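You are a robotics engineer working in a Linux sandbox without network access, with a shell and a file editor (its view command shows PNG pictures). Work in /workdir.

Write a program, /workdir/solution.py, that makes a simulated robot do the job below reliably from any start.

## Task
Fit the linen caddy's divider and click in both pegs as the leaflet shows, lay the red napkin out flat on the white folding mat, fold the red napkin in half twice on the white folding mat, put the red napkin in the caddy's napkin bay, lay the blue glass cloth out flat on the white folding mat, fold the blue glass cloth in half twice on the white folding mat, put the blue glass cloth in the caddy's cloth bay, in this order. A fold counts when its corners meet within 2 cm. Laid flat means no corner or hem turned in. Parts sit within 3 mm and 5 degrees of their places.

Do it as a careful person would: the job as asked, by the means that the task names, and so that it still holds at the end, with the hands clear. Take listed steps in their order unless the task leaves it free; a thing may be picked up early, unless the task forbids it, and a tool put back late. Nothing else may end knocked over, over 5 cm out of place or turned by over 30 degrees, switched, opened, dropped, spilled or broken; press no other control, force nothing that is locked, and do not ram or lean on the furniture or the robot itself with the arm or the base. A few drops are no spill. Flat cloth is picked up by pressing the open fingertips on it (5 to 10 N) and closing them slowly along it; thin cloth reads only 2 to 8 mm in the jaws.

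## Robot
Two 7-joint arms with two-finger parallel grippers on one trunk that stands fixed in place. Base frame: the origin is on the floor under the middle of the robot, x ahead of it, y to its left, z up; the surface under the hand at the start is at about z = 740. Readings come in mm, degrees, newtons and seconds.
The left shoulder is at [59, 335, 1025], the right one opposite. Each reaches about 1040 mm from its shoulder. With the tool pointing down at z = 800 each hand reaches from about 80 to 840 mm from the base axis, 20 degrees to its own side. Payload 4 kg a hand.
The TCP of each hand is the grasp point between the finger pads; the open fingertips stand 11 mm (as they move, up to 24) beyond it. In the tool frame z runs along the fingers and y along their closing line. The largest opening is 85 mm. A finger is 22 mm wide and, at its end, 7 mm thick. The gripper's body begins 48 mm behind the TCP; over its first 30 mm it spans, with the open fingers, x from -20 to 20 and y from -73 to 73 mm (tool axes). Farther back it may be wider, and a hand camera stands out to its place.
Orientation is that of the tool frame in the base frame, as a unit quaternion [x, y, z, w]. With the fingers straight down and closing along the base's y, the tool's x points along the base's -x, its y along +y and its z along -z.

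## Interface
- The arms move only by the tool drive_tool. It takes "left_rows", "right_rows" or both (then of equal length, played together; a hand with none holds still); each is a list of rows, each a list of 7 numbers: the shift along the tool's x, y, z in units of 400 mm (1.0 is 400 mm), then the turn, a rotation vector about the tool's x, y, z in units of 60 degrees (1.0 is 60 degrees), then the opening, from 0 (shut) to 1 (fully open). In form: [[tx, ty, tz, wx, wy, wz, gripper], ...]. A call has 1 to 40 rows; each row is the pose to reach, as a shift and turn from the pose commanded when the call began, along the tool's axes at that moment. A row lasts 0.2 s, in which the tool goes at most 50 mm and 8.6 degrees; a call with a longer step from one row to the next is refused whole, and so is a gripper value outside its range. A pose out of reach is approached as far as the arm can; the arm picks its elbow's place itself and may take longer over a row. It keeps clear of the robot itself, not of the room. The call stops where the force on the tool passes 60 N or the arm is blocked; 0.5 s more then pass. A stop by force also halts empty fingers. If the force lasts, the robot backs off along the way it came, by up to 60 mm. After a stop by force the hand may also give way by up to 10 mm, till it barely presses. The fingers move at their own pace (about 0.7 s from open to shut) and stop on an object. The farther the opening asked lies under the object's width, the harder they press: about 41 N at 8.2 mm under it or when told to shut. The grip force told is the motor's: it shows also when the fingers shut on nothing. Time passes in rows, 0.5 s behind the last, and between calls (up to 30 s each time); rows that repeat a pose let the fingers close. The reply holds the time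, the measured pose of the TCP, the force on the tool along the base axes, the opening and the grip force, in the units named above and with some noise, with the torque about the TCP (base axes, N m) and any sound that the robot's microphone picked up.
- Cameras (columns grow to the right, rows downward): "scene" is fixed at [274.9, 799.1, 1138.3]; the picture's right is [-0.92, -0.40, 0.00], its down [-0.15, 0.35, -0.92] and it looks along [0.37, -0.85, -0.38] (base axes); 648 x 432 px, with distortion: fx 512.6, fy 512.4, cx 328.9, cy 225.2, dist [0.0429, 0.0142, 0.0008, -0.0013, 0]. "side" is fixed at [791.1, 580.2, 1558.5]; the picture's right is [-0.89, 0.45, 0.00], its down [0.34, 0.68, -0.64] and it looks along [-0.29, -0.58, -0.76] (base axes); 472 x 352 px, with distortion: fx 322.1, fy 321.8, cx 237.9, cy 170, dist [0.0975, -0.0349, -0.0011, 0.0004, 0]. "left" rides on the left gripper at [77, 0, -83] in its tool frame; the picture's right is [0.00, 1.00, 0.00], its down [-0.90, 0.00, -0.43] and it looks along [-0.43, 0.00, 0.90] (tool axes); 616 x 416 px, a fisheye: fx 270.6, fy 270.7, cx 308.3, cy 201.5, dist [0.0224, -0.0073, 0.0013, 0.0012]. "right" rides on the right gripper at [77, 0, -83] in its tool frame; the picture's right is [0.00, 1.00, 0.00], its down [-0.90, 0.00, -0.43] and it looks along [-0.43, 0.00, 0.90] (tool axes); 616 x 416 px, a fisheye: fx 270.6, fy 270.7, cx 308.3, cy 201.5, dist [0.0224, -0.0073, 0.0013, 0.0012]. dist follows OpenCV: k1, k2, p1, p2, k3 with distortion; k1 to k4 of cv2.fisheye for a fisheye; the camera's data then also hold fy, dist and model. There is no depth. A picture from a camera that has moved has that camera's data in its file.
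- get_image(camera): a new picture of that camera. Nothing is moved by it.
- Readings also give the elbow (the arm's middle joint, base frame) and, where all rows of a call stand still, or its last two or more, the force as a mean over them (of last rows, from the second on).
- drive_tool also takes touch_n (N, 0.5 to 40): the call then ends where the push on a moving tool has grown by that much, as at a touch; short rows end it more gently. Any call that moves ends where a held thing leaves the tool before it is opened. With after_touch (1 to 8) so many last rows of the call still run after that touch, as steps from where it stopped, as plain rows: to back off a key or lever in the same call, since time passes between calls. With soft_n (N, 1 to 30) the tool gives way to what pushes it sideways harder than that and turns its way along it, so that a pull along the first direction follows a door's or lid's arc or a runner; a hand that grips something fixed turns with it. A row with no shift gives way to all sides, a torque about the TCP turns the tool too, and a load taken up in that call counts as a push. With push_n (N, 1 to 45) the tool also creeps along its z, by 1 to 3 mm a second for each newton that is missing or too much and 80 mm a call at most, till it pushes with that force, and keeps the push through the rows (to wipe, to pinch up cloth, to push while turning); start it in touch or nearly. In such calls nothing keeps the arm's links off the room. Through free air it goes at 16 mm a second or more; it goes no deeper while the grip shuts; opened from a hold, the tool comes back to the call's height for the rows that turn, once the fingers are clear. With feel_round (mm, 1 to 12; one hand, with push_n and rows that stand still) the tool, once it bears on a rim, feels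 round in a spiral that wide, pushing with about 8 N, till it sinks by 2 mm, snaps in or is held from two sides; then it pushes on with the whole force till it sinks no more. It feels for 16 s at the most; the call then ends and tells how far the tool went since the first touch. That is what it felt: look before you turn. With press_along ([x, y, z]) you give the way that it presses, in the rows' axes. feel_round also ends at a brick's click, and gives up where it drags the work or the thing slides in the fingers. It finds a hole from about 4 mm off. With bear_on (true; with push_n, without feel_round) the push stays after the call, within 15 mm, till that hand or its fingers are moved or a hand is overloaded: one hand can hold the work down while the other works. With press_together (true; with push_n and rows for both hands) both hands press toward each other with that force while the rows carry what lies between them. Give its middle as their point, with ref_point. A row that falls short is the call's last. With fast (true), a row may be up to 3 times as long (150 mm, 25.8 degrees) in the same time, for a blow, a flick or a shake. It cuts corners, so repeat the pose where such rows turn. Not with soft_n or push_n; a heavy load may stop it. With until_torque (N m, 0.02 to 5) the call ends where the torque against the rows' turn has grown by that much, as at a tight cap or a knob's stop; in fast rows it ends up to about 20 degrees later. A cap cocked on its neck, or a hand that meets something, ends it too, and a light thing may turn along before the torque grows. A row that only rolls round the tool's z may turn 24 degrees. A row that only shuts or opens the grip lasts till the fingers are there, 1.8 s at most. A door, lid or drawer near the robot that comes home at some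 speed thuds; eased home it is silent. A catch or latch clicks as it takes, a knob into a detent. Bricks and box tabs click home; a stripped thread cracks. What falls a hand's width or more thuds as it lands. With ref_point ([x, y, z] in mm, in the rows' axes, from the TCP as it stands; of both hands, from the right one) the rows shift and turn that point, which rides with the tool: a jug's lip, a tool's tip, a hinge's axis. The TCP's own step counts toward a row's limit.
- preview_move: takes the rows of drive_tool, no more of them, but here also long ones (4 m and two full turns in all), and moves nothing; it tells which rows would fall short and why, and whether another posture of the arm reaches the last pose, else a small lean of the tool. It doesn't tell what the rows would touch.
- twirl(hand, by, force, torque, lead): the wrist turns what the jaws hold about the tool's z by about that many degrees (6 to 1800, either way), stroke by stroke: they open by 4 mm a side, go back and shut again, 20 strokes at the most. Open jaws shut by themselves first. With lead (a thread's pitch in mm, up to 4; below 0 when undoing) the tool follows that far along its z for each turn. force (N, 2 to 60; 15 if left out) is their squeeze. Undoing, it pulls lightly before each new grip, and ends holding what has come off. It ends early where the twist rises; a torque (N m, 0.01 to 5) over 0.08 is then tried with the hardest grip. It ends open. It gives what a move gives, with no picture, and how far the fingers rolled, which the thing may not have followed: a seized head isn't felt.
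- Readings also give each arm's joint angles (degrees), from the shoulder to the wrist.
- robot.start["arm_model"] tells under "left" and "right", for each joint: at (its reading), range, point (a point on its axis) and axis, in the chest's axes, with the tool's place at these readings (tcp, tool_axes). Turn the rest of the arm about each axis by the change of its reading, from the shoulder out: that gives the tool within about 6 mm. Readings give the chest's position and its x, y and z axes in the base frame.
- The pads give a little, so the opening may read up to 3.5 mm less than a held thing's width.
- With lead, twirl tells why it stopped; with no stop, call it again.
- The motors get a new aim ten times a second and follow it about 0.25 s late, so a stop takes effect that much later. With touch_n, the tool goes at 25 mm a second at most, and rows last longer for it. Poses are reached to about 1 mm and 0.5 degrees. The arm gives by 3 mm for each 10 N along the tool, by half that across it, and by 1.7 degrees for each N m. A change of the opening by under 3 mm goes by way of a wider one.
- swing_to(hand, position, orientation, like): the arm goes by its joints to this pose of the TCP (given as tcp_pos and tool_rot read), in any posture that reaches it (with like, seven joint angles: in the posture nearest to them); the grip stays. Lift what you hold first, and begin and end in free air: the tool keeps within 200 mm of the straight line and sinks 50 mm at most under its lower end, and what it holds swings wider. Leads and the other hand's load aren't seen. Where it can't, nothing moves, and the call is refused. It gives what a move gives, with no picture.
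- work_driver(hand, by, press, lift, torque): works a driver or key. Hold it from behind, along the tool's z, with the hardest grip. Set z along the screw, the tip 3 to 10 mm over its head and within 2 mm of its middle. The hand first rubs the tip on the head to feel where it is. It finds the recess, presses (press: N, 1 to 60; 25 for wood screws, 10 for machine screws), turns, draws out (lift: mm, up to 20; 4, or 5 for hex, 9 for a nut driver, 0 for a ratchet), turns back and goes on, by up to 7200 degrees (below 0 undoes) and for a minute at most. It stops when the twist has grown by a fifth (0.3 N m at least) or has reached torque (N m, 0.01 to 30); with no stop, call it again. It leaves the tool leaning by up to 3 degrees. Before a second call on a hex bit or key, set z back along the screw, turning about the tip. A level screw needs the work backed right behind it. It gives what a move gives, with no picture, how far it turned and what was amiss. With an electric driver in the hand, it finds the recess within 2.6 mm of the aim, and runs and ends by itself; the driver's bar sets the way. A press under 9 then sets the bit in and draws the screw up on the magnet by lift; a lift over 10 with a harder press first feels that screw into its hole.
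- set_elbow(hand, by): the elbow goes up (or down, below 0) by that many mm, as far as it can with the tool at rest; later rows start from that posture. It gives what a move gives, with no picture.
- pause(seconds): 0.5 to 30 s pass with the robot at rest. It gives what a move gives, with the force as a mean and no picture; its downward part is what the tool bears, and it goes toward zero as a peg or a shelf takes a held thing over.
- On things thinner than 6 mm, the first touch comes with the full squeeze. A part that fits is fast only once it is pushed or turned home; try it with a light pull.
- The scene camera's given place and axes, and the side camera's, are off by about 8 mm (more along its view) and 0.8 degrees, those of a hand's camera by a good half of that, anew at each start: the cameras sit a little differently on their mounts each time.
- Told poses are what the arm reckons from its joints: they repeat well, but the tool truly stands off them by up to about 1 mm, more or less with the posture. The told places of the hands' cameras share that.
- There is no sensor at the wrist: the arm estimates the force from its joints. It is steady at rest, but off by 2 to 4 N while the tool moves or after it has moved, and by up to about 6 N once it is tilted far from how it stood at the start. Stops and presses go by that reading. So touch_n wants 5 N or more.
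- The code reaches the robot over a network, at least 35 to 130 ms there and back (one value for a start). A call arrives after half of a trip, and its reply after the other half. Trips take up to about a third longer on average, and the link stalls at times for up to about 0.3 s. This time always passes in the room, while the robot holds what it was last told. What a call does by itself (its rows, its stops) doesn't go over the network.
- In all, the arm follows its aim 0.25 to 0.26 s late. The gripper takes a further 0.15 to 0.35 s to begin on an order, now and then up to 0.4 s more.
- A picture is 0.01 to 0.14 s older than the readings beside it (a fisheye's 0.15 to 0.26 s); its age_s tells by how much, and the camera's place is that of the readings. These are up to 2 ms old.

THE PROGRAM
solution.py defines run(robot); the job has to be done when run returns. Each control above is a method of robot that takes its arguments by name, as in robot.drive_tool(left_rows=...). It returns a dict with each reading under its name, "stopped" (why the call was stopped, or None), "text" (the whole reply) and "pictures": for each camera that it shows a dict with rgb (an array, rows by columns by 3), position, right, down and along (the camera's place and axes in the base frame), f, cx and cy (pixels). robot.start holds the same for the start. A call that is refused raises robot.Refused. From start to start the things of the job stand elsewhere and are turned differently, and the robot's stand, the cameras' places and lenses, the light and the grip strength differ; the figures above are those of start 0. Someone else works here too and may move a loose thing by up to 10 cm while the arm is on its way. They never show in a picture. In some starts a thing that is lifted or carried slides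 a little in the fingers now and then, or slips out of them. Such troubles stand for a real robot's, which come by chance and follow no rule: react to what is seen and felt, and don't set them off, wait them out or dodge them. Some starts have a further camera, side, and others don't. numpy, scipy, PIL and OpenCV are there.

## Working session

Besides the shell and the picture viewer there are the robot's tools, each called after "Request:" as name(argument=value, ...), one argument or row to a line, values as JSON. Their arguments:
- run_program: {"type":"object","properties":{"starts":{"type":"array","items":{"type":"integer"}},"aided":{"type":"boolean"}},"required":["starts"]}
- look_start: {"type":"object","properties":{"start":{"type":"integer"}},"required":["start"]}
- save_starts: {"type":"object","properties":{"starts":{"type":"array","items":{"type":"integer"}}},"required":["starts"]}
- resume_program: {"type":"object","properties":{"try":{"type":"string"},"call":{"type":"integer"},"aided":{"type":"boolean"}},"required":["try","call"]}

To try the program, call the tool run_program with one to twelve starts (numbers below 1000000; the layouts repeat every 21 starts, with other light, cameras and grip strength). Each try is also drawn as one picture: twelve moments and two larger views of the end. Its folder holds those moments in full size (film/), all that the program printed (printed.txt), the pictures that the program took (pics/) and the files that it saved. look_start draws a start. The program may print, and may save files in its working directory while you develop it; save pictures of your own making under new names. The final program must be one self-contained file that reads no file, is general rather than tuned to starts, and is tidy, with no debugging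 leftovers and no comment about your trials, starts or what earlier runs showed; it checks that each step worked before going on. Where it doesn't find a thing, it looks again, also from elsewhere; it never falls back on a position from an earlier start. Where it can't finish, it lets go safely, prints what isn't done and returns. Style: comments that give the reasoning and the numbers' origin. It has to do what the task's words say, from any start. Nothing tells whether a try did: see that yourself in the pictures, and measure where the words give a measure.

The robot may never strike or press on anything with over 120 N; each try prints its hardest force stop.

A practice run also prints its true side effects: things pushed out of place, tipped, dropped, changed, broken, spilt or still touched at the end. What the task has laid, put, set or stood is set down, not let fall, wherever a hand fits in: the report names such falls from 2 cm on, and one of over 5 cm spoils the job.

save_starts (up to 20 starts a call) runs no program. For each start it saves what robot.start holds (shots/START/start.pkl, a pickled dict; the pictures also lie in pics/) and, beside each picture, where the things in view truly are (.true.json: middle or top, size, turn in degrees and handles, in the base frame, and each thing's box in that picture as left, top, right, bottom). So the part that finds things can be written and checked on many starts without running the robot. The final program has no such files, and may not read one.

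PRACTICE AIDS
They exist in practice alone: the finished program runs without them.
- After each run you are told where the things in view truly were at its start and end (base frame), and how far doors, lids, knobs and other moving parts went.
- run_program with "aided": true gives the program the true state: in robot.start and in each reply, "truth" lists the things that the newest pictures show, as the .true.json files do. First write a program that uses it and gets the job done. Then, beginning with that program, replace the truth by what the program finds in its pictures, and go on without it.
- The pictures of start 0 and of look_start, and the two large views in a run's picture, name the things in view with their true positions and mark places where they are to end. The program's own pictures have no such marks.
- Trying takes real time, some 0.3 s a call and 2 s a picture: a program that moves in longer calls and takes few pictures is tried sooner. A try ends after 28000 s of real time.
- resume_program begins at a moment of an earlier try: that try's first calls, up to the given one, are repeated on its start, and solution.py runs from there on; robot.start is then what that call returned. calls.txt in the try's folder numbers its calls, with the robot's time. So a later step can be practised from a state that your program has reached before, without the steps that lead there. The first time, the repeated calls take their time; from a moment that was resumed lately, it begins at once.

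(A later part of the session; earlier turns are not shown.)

```bash
cd /workdir; cat dev/f2.py dev/devhead.py dev/e50.py dev/mk.sh dev/x2.sh
```

```text
def tuck(point, way, width=54):
    return Grip(at(point, MAT_TOP) - width / 2 * way, way, width, 0, width / 2, 0, 0.02)
def let_go(bench, hands, opening=20):
    bot = bench.bot
    bot.drive({h: [(bot.place(h) - back * bot.axes(h)[:, 2], bot.axes(h), opening) for back in (0, 0.3, 0, 0.3, 4, 12, 24, 40)] for h in hands})
def held(tips, camera, pitch_way=None, pitch=0, lean=0, opening=None):
    axes = tool(bearing(camera), lean)
    if pitch: axes = turn(np.cross(UP, pitch_way), pitch) @ axes
    return tips - TIP * axes[:, 2], axes, opening
def unshear(bench, outline):
    bot = bench.bot; corners = outline.corners()[0]
    d = [length(corners[k] - corners[k + 2]) for k in (0, 1)]; k = int(np.argmin(d)); print('diagonals', np.round(d)); P['pull'] = 8 + 0.55 * abs(d[0] - d[1])
    if abs(d[0] - d[1]) < 9: return
    a, b = sorted((corners[k], corners[k + 2]), key=lambda c: -c[1]); out = {'left': unit(a - b), 'right': unit(b - a)}
    pins = {'left': a - 65 * out['left'], 'right': b - 65 * out['right']}
    cost, poses = plan(bench, {h: [Station([at(pins[h] + s * out[h], MAT_TOP + 1.5) for s in (0, 30)], out[h], 0, 4, 8, 0, 0.03)] for h in HANDS}); print('cost', cost)
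    bot.travel({h: (poses[h][0][0] + 30 * UP, poses[h][0][1], 8) for h in HANDS}, level=830)
    bot.go({h: [(poses[h][0][0] + 4 * UP, None, None)] for h in HANDS}, step=25, rest=1)
    bot.drive({h: [(poses[h][0][0] + (4 - 0.3 * (k % 2)) * UP + s * out[h], poses[h][0][1], 8) for k, s in enumerate(np.r_[0, 0, 0, np.linspace(0, P['pull'], 8), P['pull']])] for h in HANDS}, push_n=P['pullF'])
    cs(bench, 'pulled'); print([bot.force(h) for h in HANDS])
    bot.go({h: [(bot.place(h) + 30 * UP, None, None)] for h in HANDS}, step=25); cs(bench, 'unsheared')
def u_fold(bench, colour, outline):
    bot = bench.bot; x, y = bench.mat_axes.T[:2]; corners = outline.corners()[0]
    back, front = (end_of(corners, s * x, y) for s in (-1, 1))
    mids = [(a + b) / 2 for a, b in zip(back, front)]; line = unit(mids[0] - mids[1]); way = np.cross(line, UP)
    half = (length(front[0] - back[0]) + length(front[1] - back[1])) / 4 + 4; L = length(mids[0] - mids[1]) + 8; c = np.mean(mids, 0); q = L / 2 - P['hold']; hang = half - 22
    top = lambda z, a=0, b=0: bench.on_mat(a, b, MAT_TOP + z)
    for inset in [P['pre']] * bool(P['pre']) + [P['hold']]:
        grips = {h: tuck(c + SIDE[h] * (L / 2 - inset) * line, way, 54 if inset == (P['pre'] or P['hold']) else P['W2']) for h in HANDS}
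        cost, poses = plan(bench, {h: [pinch_station(bench, g)] for h, g in grips.items()}, facing_away(grips)); print('cost', cost)
        if inset == (P['pre'] or P['hold']):
            hover(bench, grips, poses); mark(bench, 'fold', list(grips.values()), [0]); pinch(bench, grips, poses)
        else:
            bot.go({h: [(poses[h][0][0] + z * UP, poses[h][0][1], P['W2']) for z in (45, 20, P['z2'])] for h in HANDS}, step=20, rest=1); cs(bench, 'astride')
            bot.drive({h: [(*bot.pose(h)[:2], P['W2'] * s) for s in (0.5, 0)] for h in HANDS}); print([bot.opening(h) for h in HANDS])
        cs(bench, 'pinched')
        if inset != P['hold']:
            bot.go({h: [(poses[h][0][0] + 4 * UP, None, None)] for h in HANDS}); let_go(bench, HANDS, 16); cs(bench, 'creased'); SNAP and snap(bench, 'creased', ('scene',))
    lean = {h: lean_of(bot.axes(h)) for h in HANDS}
    straight = lambda z, a, b=0, pitch=0: {h: held(top(z, a, b + SIDE[h] * q), SIDE[h] * y, x, pitch, lean[h] + P['lean1']) for h in HANDS}
    def play(path, step, rest): bot.go({h: [p[h] for p in path] for h in HANDS}, step=step, rest=rest)
    X0, Y0, end, g, pitch = -10, -140, 30, P['g'], 30
    a0 = (c - bench.mat) @ x; b0 = (c - bench.mat) @ y
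    play([straight(60, a0, b0), straight(hang + 15, a0, b0)], 30, 1)
    if P['lay1']:
        play([straight(hang + 15, -115), straight(hang - 3, -90), straight(hang - 30, -45), straight(45, 8), straight(10, 53)], 25, 2); cs(bench, 'once')
        play([straight(70, 35), straight(hang + 15, 0, -20)], 30, 0)
    play([straight(hang + 25, X0, -40)], 30, 2); cs(bench, 'hanging'); SNAP and snap(bench, 'hang', ('scene',))
    def U(phi, centre):
        cph, sph = np.cos(np.radians(phi)), np.sin(np.radians(phi))
        return {h: held(centre + SIDE[h] * (q * cph * (1 - 0.08 * sph) + g / 2 * sph) * y, SIDE[h] * y * cph + x * sph, -x * cph + SIDE[h] * y * sph, pitch * np.clip((phi - 30) / 45, 0, 1), lean[h] * (1 - phi / 90) + P['lean1'] + (P['lean2'] - P['lean1']) * phi / 90) for h in HANDS}
    path = [U(phi, top(hang + 25, X0, -40 + (Y0 + 40) * phi / 90)) for phi in range(10, 91, 10)]
    print(bot.reaches({h: [p[h] for p in path] for h in HANDS}))
    play(path, 20, 4); cs(bench, 'U'); SNAP and snap(bench, 'U')
    br = P['brush']
    play([U(90, top(z, X0 + br * s, b)) for z, b, s in ((hang + 20, Y0, 1), (hang - 3, Y0 + 30, 0.6), (hang - 25, Y0 + 85, 0.1), (50, end - 45, 0), (10, end, 0))], 20, 2); cs(bench, 'down'); SNAP and snap(bench, 'down', ('scene',))
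    front = bot.tips('left'); first = HANDS if not P['adv'] else ['left']
    bot.drive({h: [(bot.place(h) - back * bot.axes(h)[:, 2] + SIDE[h] * min(2.5 + back / 2, 5) * y, bot.axes(h), min(11 + back, 18)) for back in (0, 0.3, 4, 10, 18, 30, 55)] for h in first}); cs(bench, 'one free')
    tips = at(front + (P['adv'] - g) * y, MAT_TOP + P['zr'])
    if P['adv']:
        bot.go({'left': [(bot.place('left') + 80 * y + 90 * UP, None, None), (top(230, -30, 330), tool(0, 10), None)]})
        bot.go({'right': [held(tips + 6 * UP - 0.6 * P['adv'] * y, x, y, (P['pitchr'] - 30) / 2, P['lean2']), held(tips, x, y, P['pitchr'], P['lean2'])]}, step=15, rest=1)
        let_go(bench, ['right'], 14)
    cs(bench, 'TWICE')
    outline = see_cloth(bench, colour, bench.mat)
    bot.travel({'right': bot.parked('right')}); SNAP and snap(bench, 'twice', ('scene',))
    return front, hang, outline
def stow(bench, colour, tips, hang, outline):
    bot = bench.bot; x, y = bench.mat_axes.T[:2]; caddy = bench.caddy; opening = P['W3']
    near = outline.rim[np.abs((outline.rim - tips) @ x) < 11]; edge = ((near - tips) @ y).max(); print('edge ahead of front tuck', round(edge))
    outer = at(tips + (edge + P['out3']) * y, MAT_TOP + P['z3']); pitch = np.degrees(np.arcsin(P['drop3'] / opening))
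    p, r, _ = held(outer - opening / 2 * y + (P['drop3'] / 2 + 1) * UP, x, y, pitch)
    bot.travel({'left': (p - 50 * r[:, 2], r, opening)}, rest=1)
    if SNAP: cv2.imwrite('snap%02d_over_left.png' % len(_n), bot.picture('left')['rgb'][..., ::-1]); _n.append(0)
    bot.go({'left': [(p, r, opening)]}, step=15, rest=1); f = bot.force('left')
    if P['pin3']:
        shares = np.r_[0, 0, np.linspace(0, 1, 10), 1]
        bot.drive({'left': [(p - P['pin3'] * opening * s * y + 0.3 * (k % 2) * x, r, opening * (1 - s)) for k, s in enumerate(shares)]}, push_n=8)
    else:
        bot.drive({'left': [(p - P['drop3'] / 2 * s * UP + s * P['rise3'] * UP, r, opening * (1 - s)) for s in (0.2, 0.4, 0.6, 0.8, 1, 1)]})
    print('F', f, bot.force('left'), 'tips', (bot.tips('left') - at(tips, MAT_TOP)).round()); cs(bench, 'regripped %.1f' % bot.opening('left'))
    start = bot.tips('left'); bay = caddy.bay(colour) + (75 - P['hold']) * caddy.x; br = P['brush2']
    pose = lambda along, z, pitch, aside=0: held(at(bay + along * caddy.y + aside * caddy.x, CADDY_FLOOR + z), caddy.x, caddy.y, pitch, P['lean3'])
    far = next(a for a in range(60, 0, -2) if clearance(*pose(a, P['z4'], P['pitch4'])[:2], 18, bench.obstacles()) > 3); print('far', far)
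    bot.go({'left': [held(at(start - 12 * y, MAT_TOP + 70), x, y, 25), held(at(start - 45 * y, MAT_TOP + hang + 30), x, y, 25)]}, step=25, rest=1)
    bot.go({'left': [pose(-150, hang + 30, 15, br)]}, step=30, rest=4); cs(bench, 'hanging'); SNAP and snap(bench, 'hang_stow', ('scene',))
    bot.go({'left': [pose(-110, hang + 8, 15, br), pose(-40, hang - 15, 15, br / 3), pose(10, 65, 15), pose(far, 35, P['pitch4']), pose(far, P['z4'], P['pitch4'])]}, step=20, rest=2); cs(bench, 'down')
    let_go(bench, ['left'], 18); cs(bench, 'free')
    outline = see_cloth(bench, colour, caddy.bay(colour)); cs(bench, 'STOWED'); SNAP and snap(bench, 'stowed', ('scene',))
    L = caddy.local(outline.rim) - caddy.local(caddy.bay(colour)); print('in bay', L.min(0)[:2].round(), L.max(0)[:2].round())
def rest_of(bench, colour, outline):
    stow(bench, colour, *u_fold(bench, colour, outline))
SNAP = True
P.update(pull=18, pullF=10, hold=62, pre=24, W2=36, z2=5, lean1=0, lean2=0, lean3=0, lay1=False, g=20, brush=25, W3=56, z3=15, look=True)
P.update(lay1=True, adv=16, zr=14, pitchr=15, W3=36, z3=13, y3=4, pitch3=15, brush2=0, z4=13, pitch4=12)

# ---- dev helpers
import time, os, sys, json, pickle
np.set_printoptions(precision=1, suppress=True, linewidth=200)
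def show(b,h,tag=''):
    s=b.state; print(tag,h,'t',s['time_s'],'p',s[h+'_tcp_pos'],'F',s[h+'_contact_force'],'o',s[h+'_opening'],'gf',s[h+'_grasp_force'],'q',np.round(s[h+'_joint angles']).astype(int).tolist(), ('STOP '+s['stopped'][:90]) if s['stopped'] else '')
def truth(b,name):
    for t in b.state.get('truth',[]):
        if t['name']==name: return t
def T(b,N,tag=''):
    t=truth(b,N); print(tag,'t=%.1f'%b.state['time_s'],t and (np.array(t['own_corners']).astype(int).tolist(),t['lies_open'],t['top_z']))
def loadpic(f):
    c={k:(np.array(v) if isinstance(v,list) else v) for k,v in json.load(open(f.replace('.png','.json'))).items()}
    c['rgb']=cv2.imread(f)[...,::-1].copy(); return c
def ortho(c,x0,x1,y0,y1,z,res=1.0):
    xs=np.arange(x1,x0,-res); ys=np.arange(y1,y0,-res); X,Y=np.meshgrid(xs,ys,indexing='ij')
    uv=project(c,np.stack([X,Y,np.full_like(X,z)],-1)).astype(np.float32)
    return cv2.remap(c['rgb'],uv[...,0],uv[...,1],cv2.INTER_CUBIC)
_logf=None
def log(*a):
    global _logf
    if _logf is None: _logf=open('log.txt','w')
    _logf.write(' '.join(str(x) for x in a)+'\n'); _logf.flush()
_print=print
print=log
def tool_of(c):
    F=camera_axes(c); M=np.array([[0,1,0],[-.9,0,-.43],[-.43,0,.9]]).T; M/=np.linalg.norm(M,axis=0); R=F@np.linalg.inv(M); return c['position']-R@[77,0,-83],R
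def loadhand(f,err=None,g=85):
    c=loadpic(f); p,R=tool_of(c)
    if err is not None: c=remounted(c,err)
    c['free']=free_pixels(c,p,R,g); return c
_mounts={}
def tool_at(c,s,h):
    if (s,h) not in _mounts:
        st=pickle.load(open('/workdir/shots/%d/start.pkl'%s,'rb')); c0=st['pictures'][h]; R=Rotation.from_quat(st[h+'_tool_rot']).as_matrix()
        _mounts[s,h]=(R.T@(np.array(c0['position'])-st[h+'_tcp_pos']),R.T@camera_axes(c0),st[h+'_opening'])
    t,M,g=_mounts[s,h]; R=Rotation.from_matrix(camera_axes(c)@np.linalg.inv(M)).as_matrix(); return c['position']-R@t,R,g
def probe(bench,what,tag=''):
    b=bench.bot
    if 'truth' not in b.state: return
    n={'red':'red marker peg','blue':'blue marker peg','divider':'caddy divider'}[what]
    b.picture('scene'); t=truth(b,n); c=truth(b,'linen caddy')
    print('   TRUTH',tag,what,t and (t['centre'],t['yaw'],t['tilt']),'caddy',c and (c['centre'][:2],c['yaw']))
def log(*a,end='\n'):
    global _logf
    if _logf is None: _logf=open('log.txt','w')
    _logf.write(' '.join(str(x) for x in a)+end); _logf.flush()
print=log
_NAMES={'red':'red napkin','blue':'blue glass cloth'}
_n=[0]; _last={}
def cloth_truth(bench):
    t=truth(bench.bot,_NAMES[bench.colour]) if 'truth' in bench.bot.state else None
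    return t
def spreads(c):
    d=lambda i,j:int(np.linalg.norm(c[i]-c[j]))
    return [d(0,1),d(1,2),d(2,3),d(3,0),d(0,2),d(1,3)]
def cloth_probe(bench,tag):
    t=cloth_truth(bench)
    if t:
        c=np.array(t['own_corners']); print('  TRUTH',tag,'t=%.0f'%bench.bot.state['time_s'],(c-at(bench.mat,742)).astype(int).tolist(),'open',t['lies_open'],'top',int(t['top_z'])-742,'d',spreads(c))
def sketch(bench,colour,cam,outline,target):
    _n[0]+=1; bench.colour=colour
    v=TopView(cam,target,260,744,1.0); im=np.ascontiguousarray(v.rgb[::-1,::-1,::-1])
    px=lambda p:(int(round(519-(p[1]-v.origin[1]))),int(round(519-(p[0]-v.origin[0]))))
    t=cloth_truth(bench)
    if outline is not None:
        for p in outline.rim[::3]: cv2.circle(im,px(p),0,(0,255,0),-1)
    if t:
        for k,p in enumerate(t['own_corners']): cv2.circle(im,px(p),4,(0,255,255),1); cv2.putText(im,'%d:%d'%(k,p[2]-742),(px(p)[0]+5,px(p)[1]),0,0.5,(0,0,0),1)
    cv2.putText(im,'%d t%.0f %s'%(_n[0],bench.bot.state['time_s'],t and t['lies_open']),(5,25),0,0.8,(255,0,255),2)
    _last.update(im=im,px=px,name='look%02d.jpg'%_n[0]); cv2.imwrite(_last['name'],im)
    pickle.dump(dict(colour=colour,rim=outline and outline.rim,truth=t,mat=bench.mat,cam={k:x for k,x in cam.items() if k not in ('red','blue','white','grey','light')},tint=bench.eyes.tint[cam['hand']],target=target),open('look%02d.pkl'%_n[0],'wb'))
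    print('LOOK',_n[0],colour,outline and 'area %.2f box %s whole %s'%(outline.area/CLOTH_SIDES[colour].prod(),length(outline.box-np.roll(outline.box,1,0))[:2],outline.whole)); cloth_probe(bench,'')
def mark(bench,tag,grips,odds):
    t=cloth_truth(bench); near=[]
    for g in grips:
        cv2.arrowedLine(_last['im'],_last['px'](g.edge-g.outside*g.inward),_last['px'](g.edge+(g.width-g.outside)*g.inward),(255,0,255),2)
        if t: d=length((np.array(t['own_corners'])-g.edge)[:,:2]); o=np.array(t['own_corners'])[d.argmin()]-g.edge; near.append(('c%d'%d.argmin(),int(o@g.inward),int(o@np.cross(UP,g.inward)),'z%d'%(o[2]+g.edge[2]-742)))
    cv2.putText(_last['im'],tag,(5,510),0,0.7,(255,0,255),2); cv2.imwrite(_last['name'],_last['im'])
    print(' MOVE',tag,np.round(odds,2).tolist(),near)
def checkpoint(bench,tag):
    api=bench.bot.api; ov=bench.overview; al=bench.eyes.album; st=bench.bot.state
    bench.bot.api=None; bench.overview=[]; bench.eyes.album={h:[None]*8 for h in HANDS}; bench.bot.state={k:v for k,v in st.items() if k!='pictures'}
    d={k:v for k,v in bench.__dict__.items() if k not in ('bot','eyes','caddy')}
    pickle.dump(dict(empty=bench.bot.empty,bench=d,caddy=bench.caddy.__dict__,error=bench.eyes.error,tint=bench.eyes.tint,arm_model=st['arm_model']),open('bench.pkl','wb'))
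    bench.bot.api=api; bench.overview=ov; bench.eyes.album=al; bench.bot.state=st
    print('CHECKPOINT',tag,'t',st['time_s'],'real %.0f'%(time.time()-_t0),'cpu %.0f'%time.process_time())
_t0=time.time()
def restored(robot,folder):
    d=pickle.load(open('/workdir/runs/%s/bench.pkl'%folder,'rb')); robot.start.setdefault('arm_model',d['arm_model']); robot.start.setdefault('pictures',{})
    bench=Bench(robot); bench.__dict__.update(d['bench']); bench.caddy=Caddy.__new__(Caddy); bench.caddy.__dict__.update(d['caddy'])
    bench.bot.empty=d.get('empty',bench.bot.empty); bench.eyes.error,bench.eyes.tint=d['error'],d['tint']; bench.eyes.album={h:[None]*8 for h in HANDS}
    return bench
def own(bench): return np.array(cloth_truth(bench)['own_corners'])
def joints(bench,tag=''): print('   q',tag,{h[0]:np.round(bench.bot.state[h+'_joint angles']).astype(int).tolist() for h in HANDS})
def in_jaws(bench,hands):
    t=cloth_truth(bench); out=''
< truncated lines 193-298 >
... for k, s in enumerate(np.r_[0, 0, 0, np.linspace(0, P['pull'], 8), P['pull']])] for h in HANDS}, push_n=P['pullF'])
    cs(bench, 'pulled'); print([bot.force(h) for h in HANDS])
    bot.go({h: [(bot.place(h) + 30 * UP, None, None)] for h in HANDS}, step=25); cs(bench, 'unsheared')
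def u_fold(bench, colour, outline):
    bot = bench.bot; x, y = bench.mat_axes.T[:2]; corners = outline.corners()[0]
    back, front = (end_of(corners, s * x, y) for s in (-1, 1))
    mids = [(a + b) / 2 for a, b in zip(back, front)]; line = unit(mids[0] - mids[1]); way = np.cross(line, UP)
    half = (length(front[0] - back[0]) + length(front[1] - back[1])) / 4 + 4; L = length(mids[0] - mids[1]) + 8; c = np.mean(mids, 0); q = L / 2 - P['hold']; hang = half - 22
    top = lambda z, a=0, b=0: bench.on_mat(a, b, MAT_TOP + z)
    for inset in [P['pre']] * bool(P['pre']) + [P['hold']]:
        grips = {h: tuck(c + SIDE[h] * (L / 2 - inset) * line, way, 54 if inset == (P['pre'] or P['hold']) else P['W2']) for h in HANDS}
        cost, poses = plan(bench, {h: [pinch_station(bench, g)] for h, g in grips.items()}, facing_away(grips)); print('cost', cost)
        if inset == (P['pre'] or P['hold']):
            hover(bench, grips, poses); mark(bench, 'fold', list(grips.values()), [0]); pinch(bench, grips, poses)
        else:
            bot.go({h: [(poses[h][0][0] + z * UP, poses[h][0][1], P['W2']) for z in (45, 20, P['z2'])] for h in HANDS}, step=20, rest=1); cs(bench, 'astride')
            bot.drive({h: [(*bot.pose(h)[:2], P['W2'] * s) for s in (0.5, 0)] for h in HANDS}); print([bot.opening(h) for h in HANDS])
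        cs(bench, 'pinched')
        if inset != P['hold']:
            bot.go({h: [(poses[h][0][0] + 4 * UP, None, None)] for h in HANDS}); let_go(bench, HANDS, 16); cs(bench, 'creased'); SNAP and snap(bench, 'creased', ('scene',))
    lean = {h: lean_of(bot.axes(h)) for h in HANDS}
    straight = lambda z, a, b=0, pitch=0: {h: held(top(z, a, b + SIDE[h] * q), SIDE[h] * y, x, pitch, lean[h] + P['lean1']) for h in HANDS}
    def play(path, step, rest): bot.go({h: [p[h] for p in path] for h in HANDS}, step=step, rest=rest)
    X0, Y0, end, g, pitch = -10, -140, 30, P['g'], 30
    a0 = (c - bench.mat) @ x; b0 = (c - bench.mat) @ y
    play([straight(60, a0, b0), straight(hang + 15, a0, b0)], 30, 1)
    if P['lay1']:
        play([straight(hang + 15, -115), straight(hang - 3, -90), straight(hang - 30, -45), straight(45, 8), straight(10, 53)], 25, 2); cs(bench, 'once')
        play([straight(70, 35), straight(hang + 15, 0, -20)], 30, 0)
    play([straight(hang + 25, X0, -40)], 30, 2); cs(bench, 'hanging'); SNAP and snap(bench, 'hang', ('scene',))
    def U(phi, centre):
        cph, sph = np.cos(np.radians(phi)), np.sin(np.radians(phi))
        return {h: held(centre + SIDE[h] * (q * cph * (1 - 0.08 * sph) + g / 2 * sph) * y, SIDE[h] * y * cph + x * sph, -x * cph + SIDE[h] * y * sph, pitch * np.clip((phi - 30) / 45, 0, 1), lean[h] * (1 - phi / 90) + P['lean1'] + (P['lean2'] - P['lean1']) * phi / 90) for h in HANDS}
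    path = [U(phi, top(hang + 25, X0, -40 + (Y0 + 40) * phi / 90)) for phi in range(10, 91, 10)]
    print(bot.reaches({h: [p[h] for p in path] for h in HANDS}))
    play(path, 20, 4); cs(bench, 'U'); SNAP and snap(bench, 'U')
    br = P['brush']
    play([U(90, top(z, X0 + br * s, b)) for z, b, s in ((hang + 20, Y0, 1), (hang - 3, Y0 + 30, 0.6), (hang - 25, Y0 + 85, 0.1), (50, end - 45, 0), (10, end, 0))], 20, 2); cs(bench, 'down'); SNAP and snap(bench, 'down', ('scene',))
    front = bot.tips('left'); first = HANDS if not P['adv'] else ['left']
    bot.drive({h: [(bot.place(h) - back * bot.axes(h)[:, 2] + SIDE[h] * min(2.5 + back / 2, 5) * y, bot.axes(h), min(11 + back, 18)) for back in (0, 0.3, 4, 10, 18, 30, 55)] for h in first}); cs(bench, 'one free')
    tips = at(front + (P['adv'] - g) * y, MAT_TOP + P['zr'])
    if P['adv']:
        bot.go({'left': [(bot.place('left') + 80 * y + 90 * UP, None, None), (top(230, -30, 330), tool(0, 10), None)]})
        bot.go({'right': [held(tips + 6 * UP - 0.6 * P['adv'] * y, x, y, (P['pitchr'] - 30) / 2, P['lean2']), held(tips, x, y, P['pitchr'], P['lean2'])]}, step=15, rest=1)
        let_go(bench, ['right'], 14)
    cs(bench, 'TWICE')
    outline = see_cloth(bench, colour, bench.mat)
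    bot.travel({'right': bot.parked('right')}); SNAP and snap(bench, 'twice', ('scene',))
    return front, hang, outline
def stow(bench, colour, tips, hang, outline):
    bot = bench.bot; x, y = bench.mat_axes.T[:2]; caddy = bench.caddy; opening = P['W3']
    near = outline.rim[np.abs((outline.rim - tips) @ x) < 11]; edge = ((near - tips) @ y).max(); print('edge ahead of front tuck', round(edge))
    outer = at(tips + (edge + P['out3']) * y, MAT_TOP + P['z3']); pitch = np.degrees(np.arcsin(P['drop3'] / opening))
    p, r, _ = held(outer - opening / 2 * y + (P['drop3'] / 2 + 1) * UP, x, y, pitch)
    bot.travel({'left': (p - 50 * r[:, 2], r, opening)}, rest=1)
    if SNAP: cv2.imwrite('snap%02d_over_left.png' % len(_n), bot.picture('left')['rgb'][..., ::-1]); _n.append(0)
    bot.go({'left': [(p, r, opening)]}, step=15, rest=1); f = bot.force('left')
    if P['pin3']:
        shares = np.r_[0, 0, np.linspace(0, 1, 10), 1]
        bot.drive({'left': [(p - P['pin3'] * opening * s * y + 0.3 * (k % 2) * x, r, opening * (1 - s)) for k, s in enumerate(shares)]}, push_n=8)
    else:
        bot.drive({'left': [(p - P['drop3'] / 2 * s * UP + s * P['rise3'] * UP, r, opening * (1 - s)) for s in (0.2, 0.4, 0.6, 0.8, 1, 1)]})
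    print('F', f, bot.force('left'), 'tips', (bot.tips('left') - at(tips, MAT_TOP)).round()); cs(bench, 'regripped %.1f' % bot.opening('left'))
    start = bot.tips('left'); bay = caddy.bay(colour) + (75 - P['hold']) * caddy.x; br = P['brush2']
    pose = lambda along, z, pitch, aside=0: held(at(bay + along * caddy.y + aside * caddy.x, CADDY_FLOOR + z), caddy.x, caddy.y, pitch, P['lean3'])
    far = next(a for a in range(60, 0, -2) if clearance(*pose(a, P['z4'], P['pitch4'])[:2], 18, bench.obstacles()) > 3); print('far', far)
    bot.go({'left': [held(at(start - 12 * y, MAT_TOP + 70), x, y, 25), held(at(start - 45 * y, MAT_TOP + hang + 30), x, y, 25)]}, step=25, rest=1)
    bot.go({'left': [pose(-150, hang + 30, 15, br)]}, step=30, rest=4); cs(bench, 'hanging'); SNAP and snap(bench, 'hang_stow', ('scene',))
    bot.go({'left': [pose(-110, hang + 8, 15, br), pose(-40, hang - 15, 15, br / 3), pose(10, 65, 15), pose(far, 35, P['pitch4']), pose(far, P['z4'], P['pitch4'])]}, step=20, rest=2); cs(bench, 'down')
    let_go(bench, ['left'], 18); cs(bench, 'free')
    outline = see_cloth(bench, colour, caddy.bay(colour)); cs(bench, 'STOWED'); SNAP and snap(bench, 'stowed', ('scene',))
    L = caddy.local(outline.rim) - caddy.local(caddy.bay(colour)); print('in bay', L.min(0)[:2].round(), L.max(0)[:2].round())
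def rest_of(bench, colour, outline):
    stow(bench, colour, *u_fold(bench, colour, outline))
SNAP = True
P.update(pull=18, pullF=10, hold=62, pre=24, W2=36, z2=5, lean1=0, lean2=0, lean3=0, lay1=False, g=20, brush=25, W3=56, z3=15, look=True)
P.update(lay1=True, adv=16, zr=14, pitchr=15, W3=36, z3=13, y3=4, pitch3=15, brush2=0, z4=13, pitch4=12)
def setup(robot):
    bench=Bench(robot); bench.survey()
    allt={x['name']:x for x in list(robot.start['truth'])+list(bench.bot.state['truth'])}
    t=allt.get('parts holder') or allt['caddy divider']; c=np.array(t['centre']); a=heading(t['yaw'])
    if t['name']!='parts holder': c=c-[17,0,0]
    bench.holder=[(c-75*a,c+75*a,35,HOLDER_TOP),(c+[17,0,0]-94*a,c+[17,0,0]+94*a,12,804)]
    MASKS.extend(np.array(x['centre']) for n,x in allt.items() if 'peg' in n)
    return bench
def run(robot):
    bench = setup(robot); k = START() // 21
    colour = 'blue' if k % 2 else 'red'; bench.colour = colour
    if colour == 'blue': P['drag_x'] = 90
    V = (dict(adv=0, W3=62, out3=5, z3=3, drop3=10, pin3=0, rise3=8), dict(adv=16, pitchr=15, W3=50, out3=6, z3=3, drop3=5, pin3=0.4), dict(adv=8, pitchr=0, W3=52, out3=5, z3=2, drop3=9, pin3=0, rise3=5))[k % 3]
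    P.update(V); P.update(hold=(62, 68, 56)[k // 3 % 3 if k % 4 else 0], brush=(25, 0)[k // 6 % 2]); un = k // 2 % 2
    print(colour, 'V', k % 3, 'hold', P['hold'], 'brush', P['brush'], 'unshear', un)
    try:
        outline = lay_flat(bench, colour, bench.on_mat(0, -350)); checkpoint(bench, 'flat'); cs(bench, 'FLAT')
        if un: unshear(bench, outline); outline = see_cloth(bench, colour, bench.mat)
        rest_of(bench, colour, outline)
    except Setback as e: print('SETBACK', e)
#!/bin/bash
# mk.sh experiment.py -> solution.py (library + dev helpers + experiment); also dev/lib.py
cd /workdir
cat src/[1-8]*.py dev/devhead.py > dev/lib.py
[ -n "$1" ] && cat dev/lib.py "$1" > solution.py && python3 -m py_compile solution.py
exit 0
#!/bin/bash
cd /workdir; cat "$@" > /tmp/exp.py; dev/mk.sh /tmp/exp.py
```

```bash
cd /workdir; sed -n '/^def in_jaws/,$p' dev/devhead.py; ls runs | tail -50; grep -h "pinched\|layers\|over pitch\|ONCE\|TWICE" runs/065_*/log.txt | grep -v "W2[0-9]\|W3[0-7]" | tail -90 | cut -c1-260
```

```text
def in_jaws(bench,hands):
    t=cloth_truth(bench); out=''
    if t:
        for h in hands:
            d=(np.array(t['own_corners'])-bench.bot.tips(h))@bench.bot.axes(h); o=np.argsort(length(d))
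            for k in [o[0]]+[j for j in o[1:] if length(d[j])<45]: out+=' %s:c%d%s'%(h[0],k,(d[k]*[1,1,-1]).round().astype(int).tolist())
    return out
def START():
    import re
    m=re.search(r'start(\d+)',os.getcwd()); return int(m.group(1)) if m else -1
P=dict(short=2,drag_x=-30,until=260,tipW=32,wider=9,press=12,stow='spine',spineW=46,iron=1.5,ironF=8,beyond=True,first=(50,38,2.2),second=[(50,42,4)],level1=8,level2=12,fsmooth=True)
def defects(bench,corners,gaps):
    t=cloth_truth(bench)
    if t is None or corners is None: return
    out=''
    for k,c in enumerate(np.array(t['own_corners'])):
        j=length((corners-c)[:,:2]).argmin(); u=unit(corners.mean(0)-corners[j]); d=c-corners[j]; m=corners[j]-bench.mat
        out+=' c%d%s%s(in %.0f side %.0f z %.0f gap %.0f)'%(k,'NF'[int(m[0]>0)],'RL'[int(m[1]>0)],d@u,d@np.cross(UP,u),c[2]-742,gaps[j])
    print('  DEFECTS',out,'d',spreads(np.array(t['own_corners']))[:4],'open',t['lies_open'])
def jaw_pictures(bench,hands,tag):
    if 'truth' not in bench.bot.state: return
    for h in hands:
        cam=bench.eyes.look(h); _n.append(0); b=bench.bot
        d=(own(bench)-b.tips(h))@b.axes(h)*[1,1,-1]
        pickle.dump(dict(cam={k:x for k,x in cam.items() if k not in ('red','blue','white','grey','light')},tint=bench.eyes.tint[h],colour=bench.colour,d=d,o=b.opening(h),tag=tag),open('jaw%02d.pkl'%len(_n),'wb'))
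def close_up(bench,point,tag):
    if 'truth' not in bench.bot.state: return
    h='left' if point[1]>bench.mat[1] else 'right'
    try:
        bench.alone(h); cam=bench.eyes.view(h,point,190)
    except Setback: return
    pickle.dump(dict(cam={k:x for k,x in cam.items() if k not in ('red','blue','white','grey','light')},tint=bench.eyes.tint[h],colour=bench.colour,corners=own(bench),point=point),open('close_%s.pkl'%tag,'wb'))
ROUNDS=14
MASKS=[]
def report(bench,tag,outline):
    t=cloth_truth(bench); c,g=outline.corners(); out='%s t=%.0f sides %s'%(tag,bench.bot.state['time_s'],length(c-np.roll(c,1,0)).round().astype(int).tolist())
    if t:
        T=np.array(t['own_corners']); D=length((T[:,None]-T)[...,:2]); Z=(T[:,2]-742).astype(int).tolist()
        if tag=='ONCE':
            pr=min(([(0,1),(3,2)],[(0,3),(1,2)]),key=lambda pr:sum(D[p] for p in pr)); out+=' ERR %s'%[(p,(T[p[1]]-T[p[0]]).round().astype(int).tolist()) for p in pr]
        else: out+=' SPREAD xy %.0f 3d %.0f %s'%(D.max(),length(T[:,None]-T).max(),(T-T.mean(0))[:,:2].round().astype(int).tolist())
        out+=' z %s top %d'%(Z,t['top_z']-742)
    if tag=='STOWED': L=bench.caddy.local(outline.rim)-bench.caddy.local(bench.caddy.bay(bench.colour)); out+=' in bay %s %s'%(L.min(0)[:2].round(),L.max(0)[:2].round())
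    print(out); checkpoint(bench,tag)
P.update(short=2,first=(20,40,2.2),second=[(20,41,3.6),(22,42,3.6)],level1=5,level2=9,stow='hem',stowW=42,stowalong=22,stowdrop=4.5)
_L={}
def layers(bench,grips,way):
    """note which corners a fold moves"""
    t=cloth_truth(bench)
    if not t: return
    c=own(bench); order=np.argsort(c@way)
    if t['lies_open']>0.7:
        _L.clear(); _L['first']=way; _L['pairs']={}
        for h,g in grips.items():
            top=min(order[:2],key=lambda k:length(c[k]-g.edge)); side=np.cross(UP,way); side=side*np.sign(side@(c[top]-c.mean(0)))
            _L['pairs'][h]=(top,max(order[2:],key=lambda k:c[k]@side),side)
    elif 'pairs' in _L:
        _L['second']=way; a,b=sorted(_L['pairs'].values(),key=lambda p:-p[2]@way); _L['stack']=[a[1],a[0],b[0],b[1]]
def report(bench,tag,outline):
    t=cloth_truth(bench); c,g=outline.corners(); out='%s t=%.0f sides %s'%(tag,bench.bot.state['time_s'],length(c-np.roll(c,1,0)).round().astype(int).tolist())
    if t and 'pairs' in _L:
        T=np.array(t['own_corners']); D=length((T[:,None]-T)[...,:2]); Z=(T[:,2]-742).astype(int)
        if tag=='ONCE':
            for h,(a,b,side) in sorted(_L['pairs'].items()): d=T[a]-T[b]; out+=' %s(ahead %.0f in %.0f z %d/%d)'%(h[0],d@_L['first'],-d@side,Z[a],Z[b])
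        elif 'stack' in _L:
            S=_L['stack']; out+=' SPREAD xy %.0f 3d %.0f'%(D.max(),length(T[:,None]-T).max())
            ax=np.array([_L['second'],_L['first']]) if tag=='TWICE' else np.eye(3)[:2]
            out+=' L2-4 %s z %s'%(((T[S[1:]]-T[S[0]])@ax.T).round().astype(int).tolist(),Z[S].tolist())
        out+=' top %d'%(t['top_z']-742)
    if tag=='STOWED': L=bench.caddy.local(outline.rim)-bench.caddy.local(bench.caddy.bay(bench.colour)); out+=' in bay %s %s'%(L.min(0)[:2].round(),L.max(0)[:2].round())
    print(out); checkpoint(bench,tag)
def cs(bench, tag):
    if not cloth_truth(bench): return
    T = own(bench) - at(bench.mat, 742); print(' ', tag, 't%.0f' % bench.bot.state['time_s'], T.round().astype(int).tolist(), 'top', int(cloth_truth(bench)['top_z'] - 742), 'd', spreads(T), 'open', cloth_truth(bench)['lies_open'])
def snap(bench, tag, cams=('scene', 'side')):
    for c in cams:
        try: cv2.imwrite('snap%02d_%s_%s.png' % (len(_n), tag, c), bench.bot.picture(c)['rgb'][..., ::-1])
        except Exception as e: pass
    _n.append(0)
def own_or_none(bench): return own(bench) if cloth_truth(bench) else None
def moved(bench, before, shifts):
    if before is not None: print('   nudged', [s[:2].round().astype(int).tolist() for s in shifts], '->', (own(bench) - before).round().astype(int).tolist())
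def felt(bench, asked, heights):
    T = own_or_none(bench); out = ''
    for h, (point, inwards) in asked.items():
        out += ' | %s %.1f F%.0f' % (h[0], heights[h], bench.bot.force(h)[2])
        if T is not None and len(inwards): out += ' %s' % [int(min((point - c) @ n for n in inwards)) for c in T if length((c - point)[:2]) < 90]
    print('   felt', out)
P.update(nudgeF=5)
049_start1084
049_start1112
049_start1131
049_start1137
049_start1163
049_start1189
049_start1217
049_start1224
049_start1252
050_start1262
050_start1284
050_start1310
050_start1336
050_start1364
050_start1383
050_start1389
050_start1415
050_start1441
050_start1469
050_start1476
050_start1504
051_start1504
052_start1504
053_start1504
054_start1504
055_start1504
056_start1504
057_start1504
058_start1504
059_start1504
060_start1504
061_start1504
062_start1514
062_start1536
062_start1562
062_start1588
062_start1616
062_start1635
062_start1641
062_start1667
062_start1693
062_start1721
062_start1728
062_start1756
063_start1504
064_start1504
065_start1504
066_start1504
067_start1504
068_start1504
  pinched [('r', 'W38', 'lean-3', 0.0), ('l', 'W38', 'lean4', 1.6)]  r:c2[36, -27, 11] l:c3[-20, -2, 39]
  pinched [('r', 'W47', 'lean-3', 2.5)]  r:c2[30, 3, 20]
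  over pitch [-3, -3] lean [-4, 4]  r:c2[27, 15, 7] l:c3[-14, 11, 28]
ONCE t=283 sides [158, 308, 158, 308] l(ahead -35 in -36 z 5/1) r(ahead 46 in 133 z -1/1) top 51
CHECKPOINT ONCE t 282.7 real 176 cpu 18
ONCE t=346 sides [159, 279, 151, 267] l(ahead -2 in -5 z 10/1) r(ahead 49 in 128 z -1/1) top 47
CHECKPOINT ONCE t 345.9 real 318 cpu 20
```

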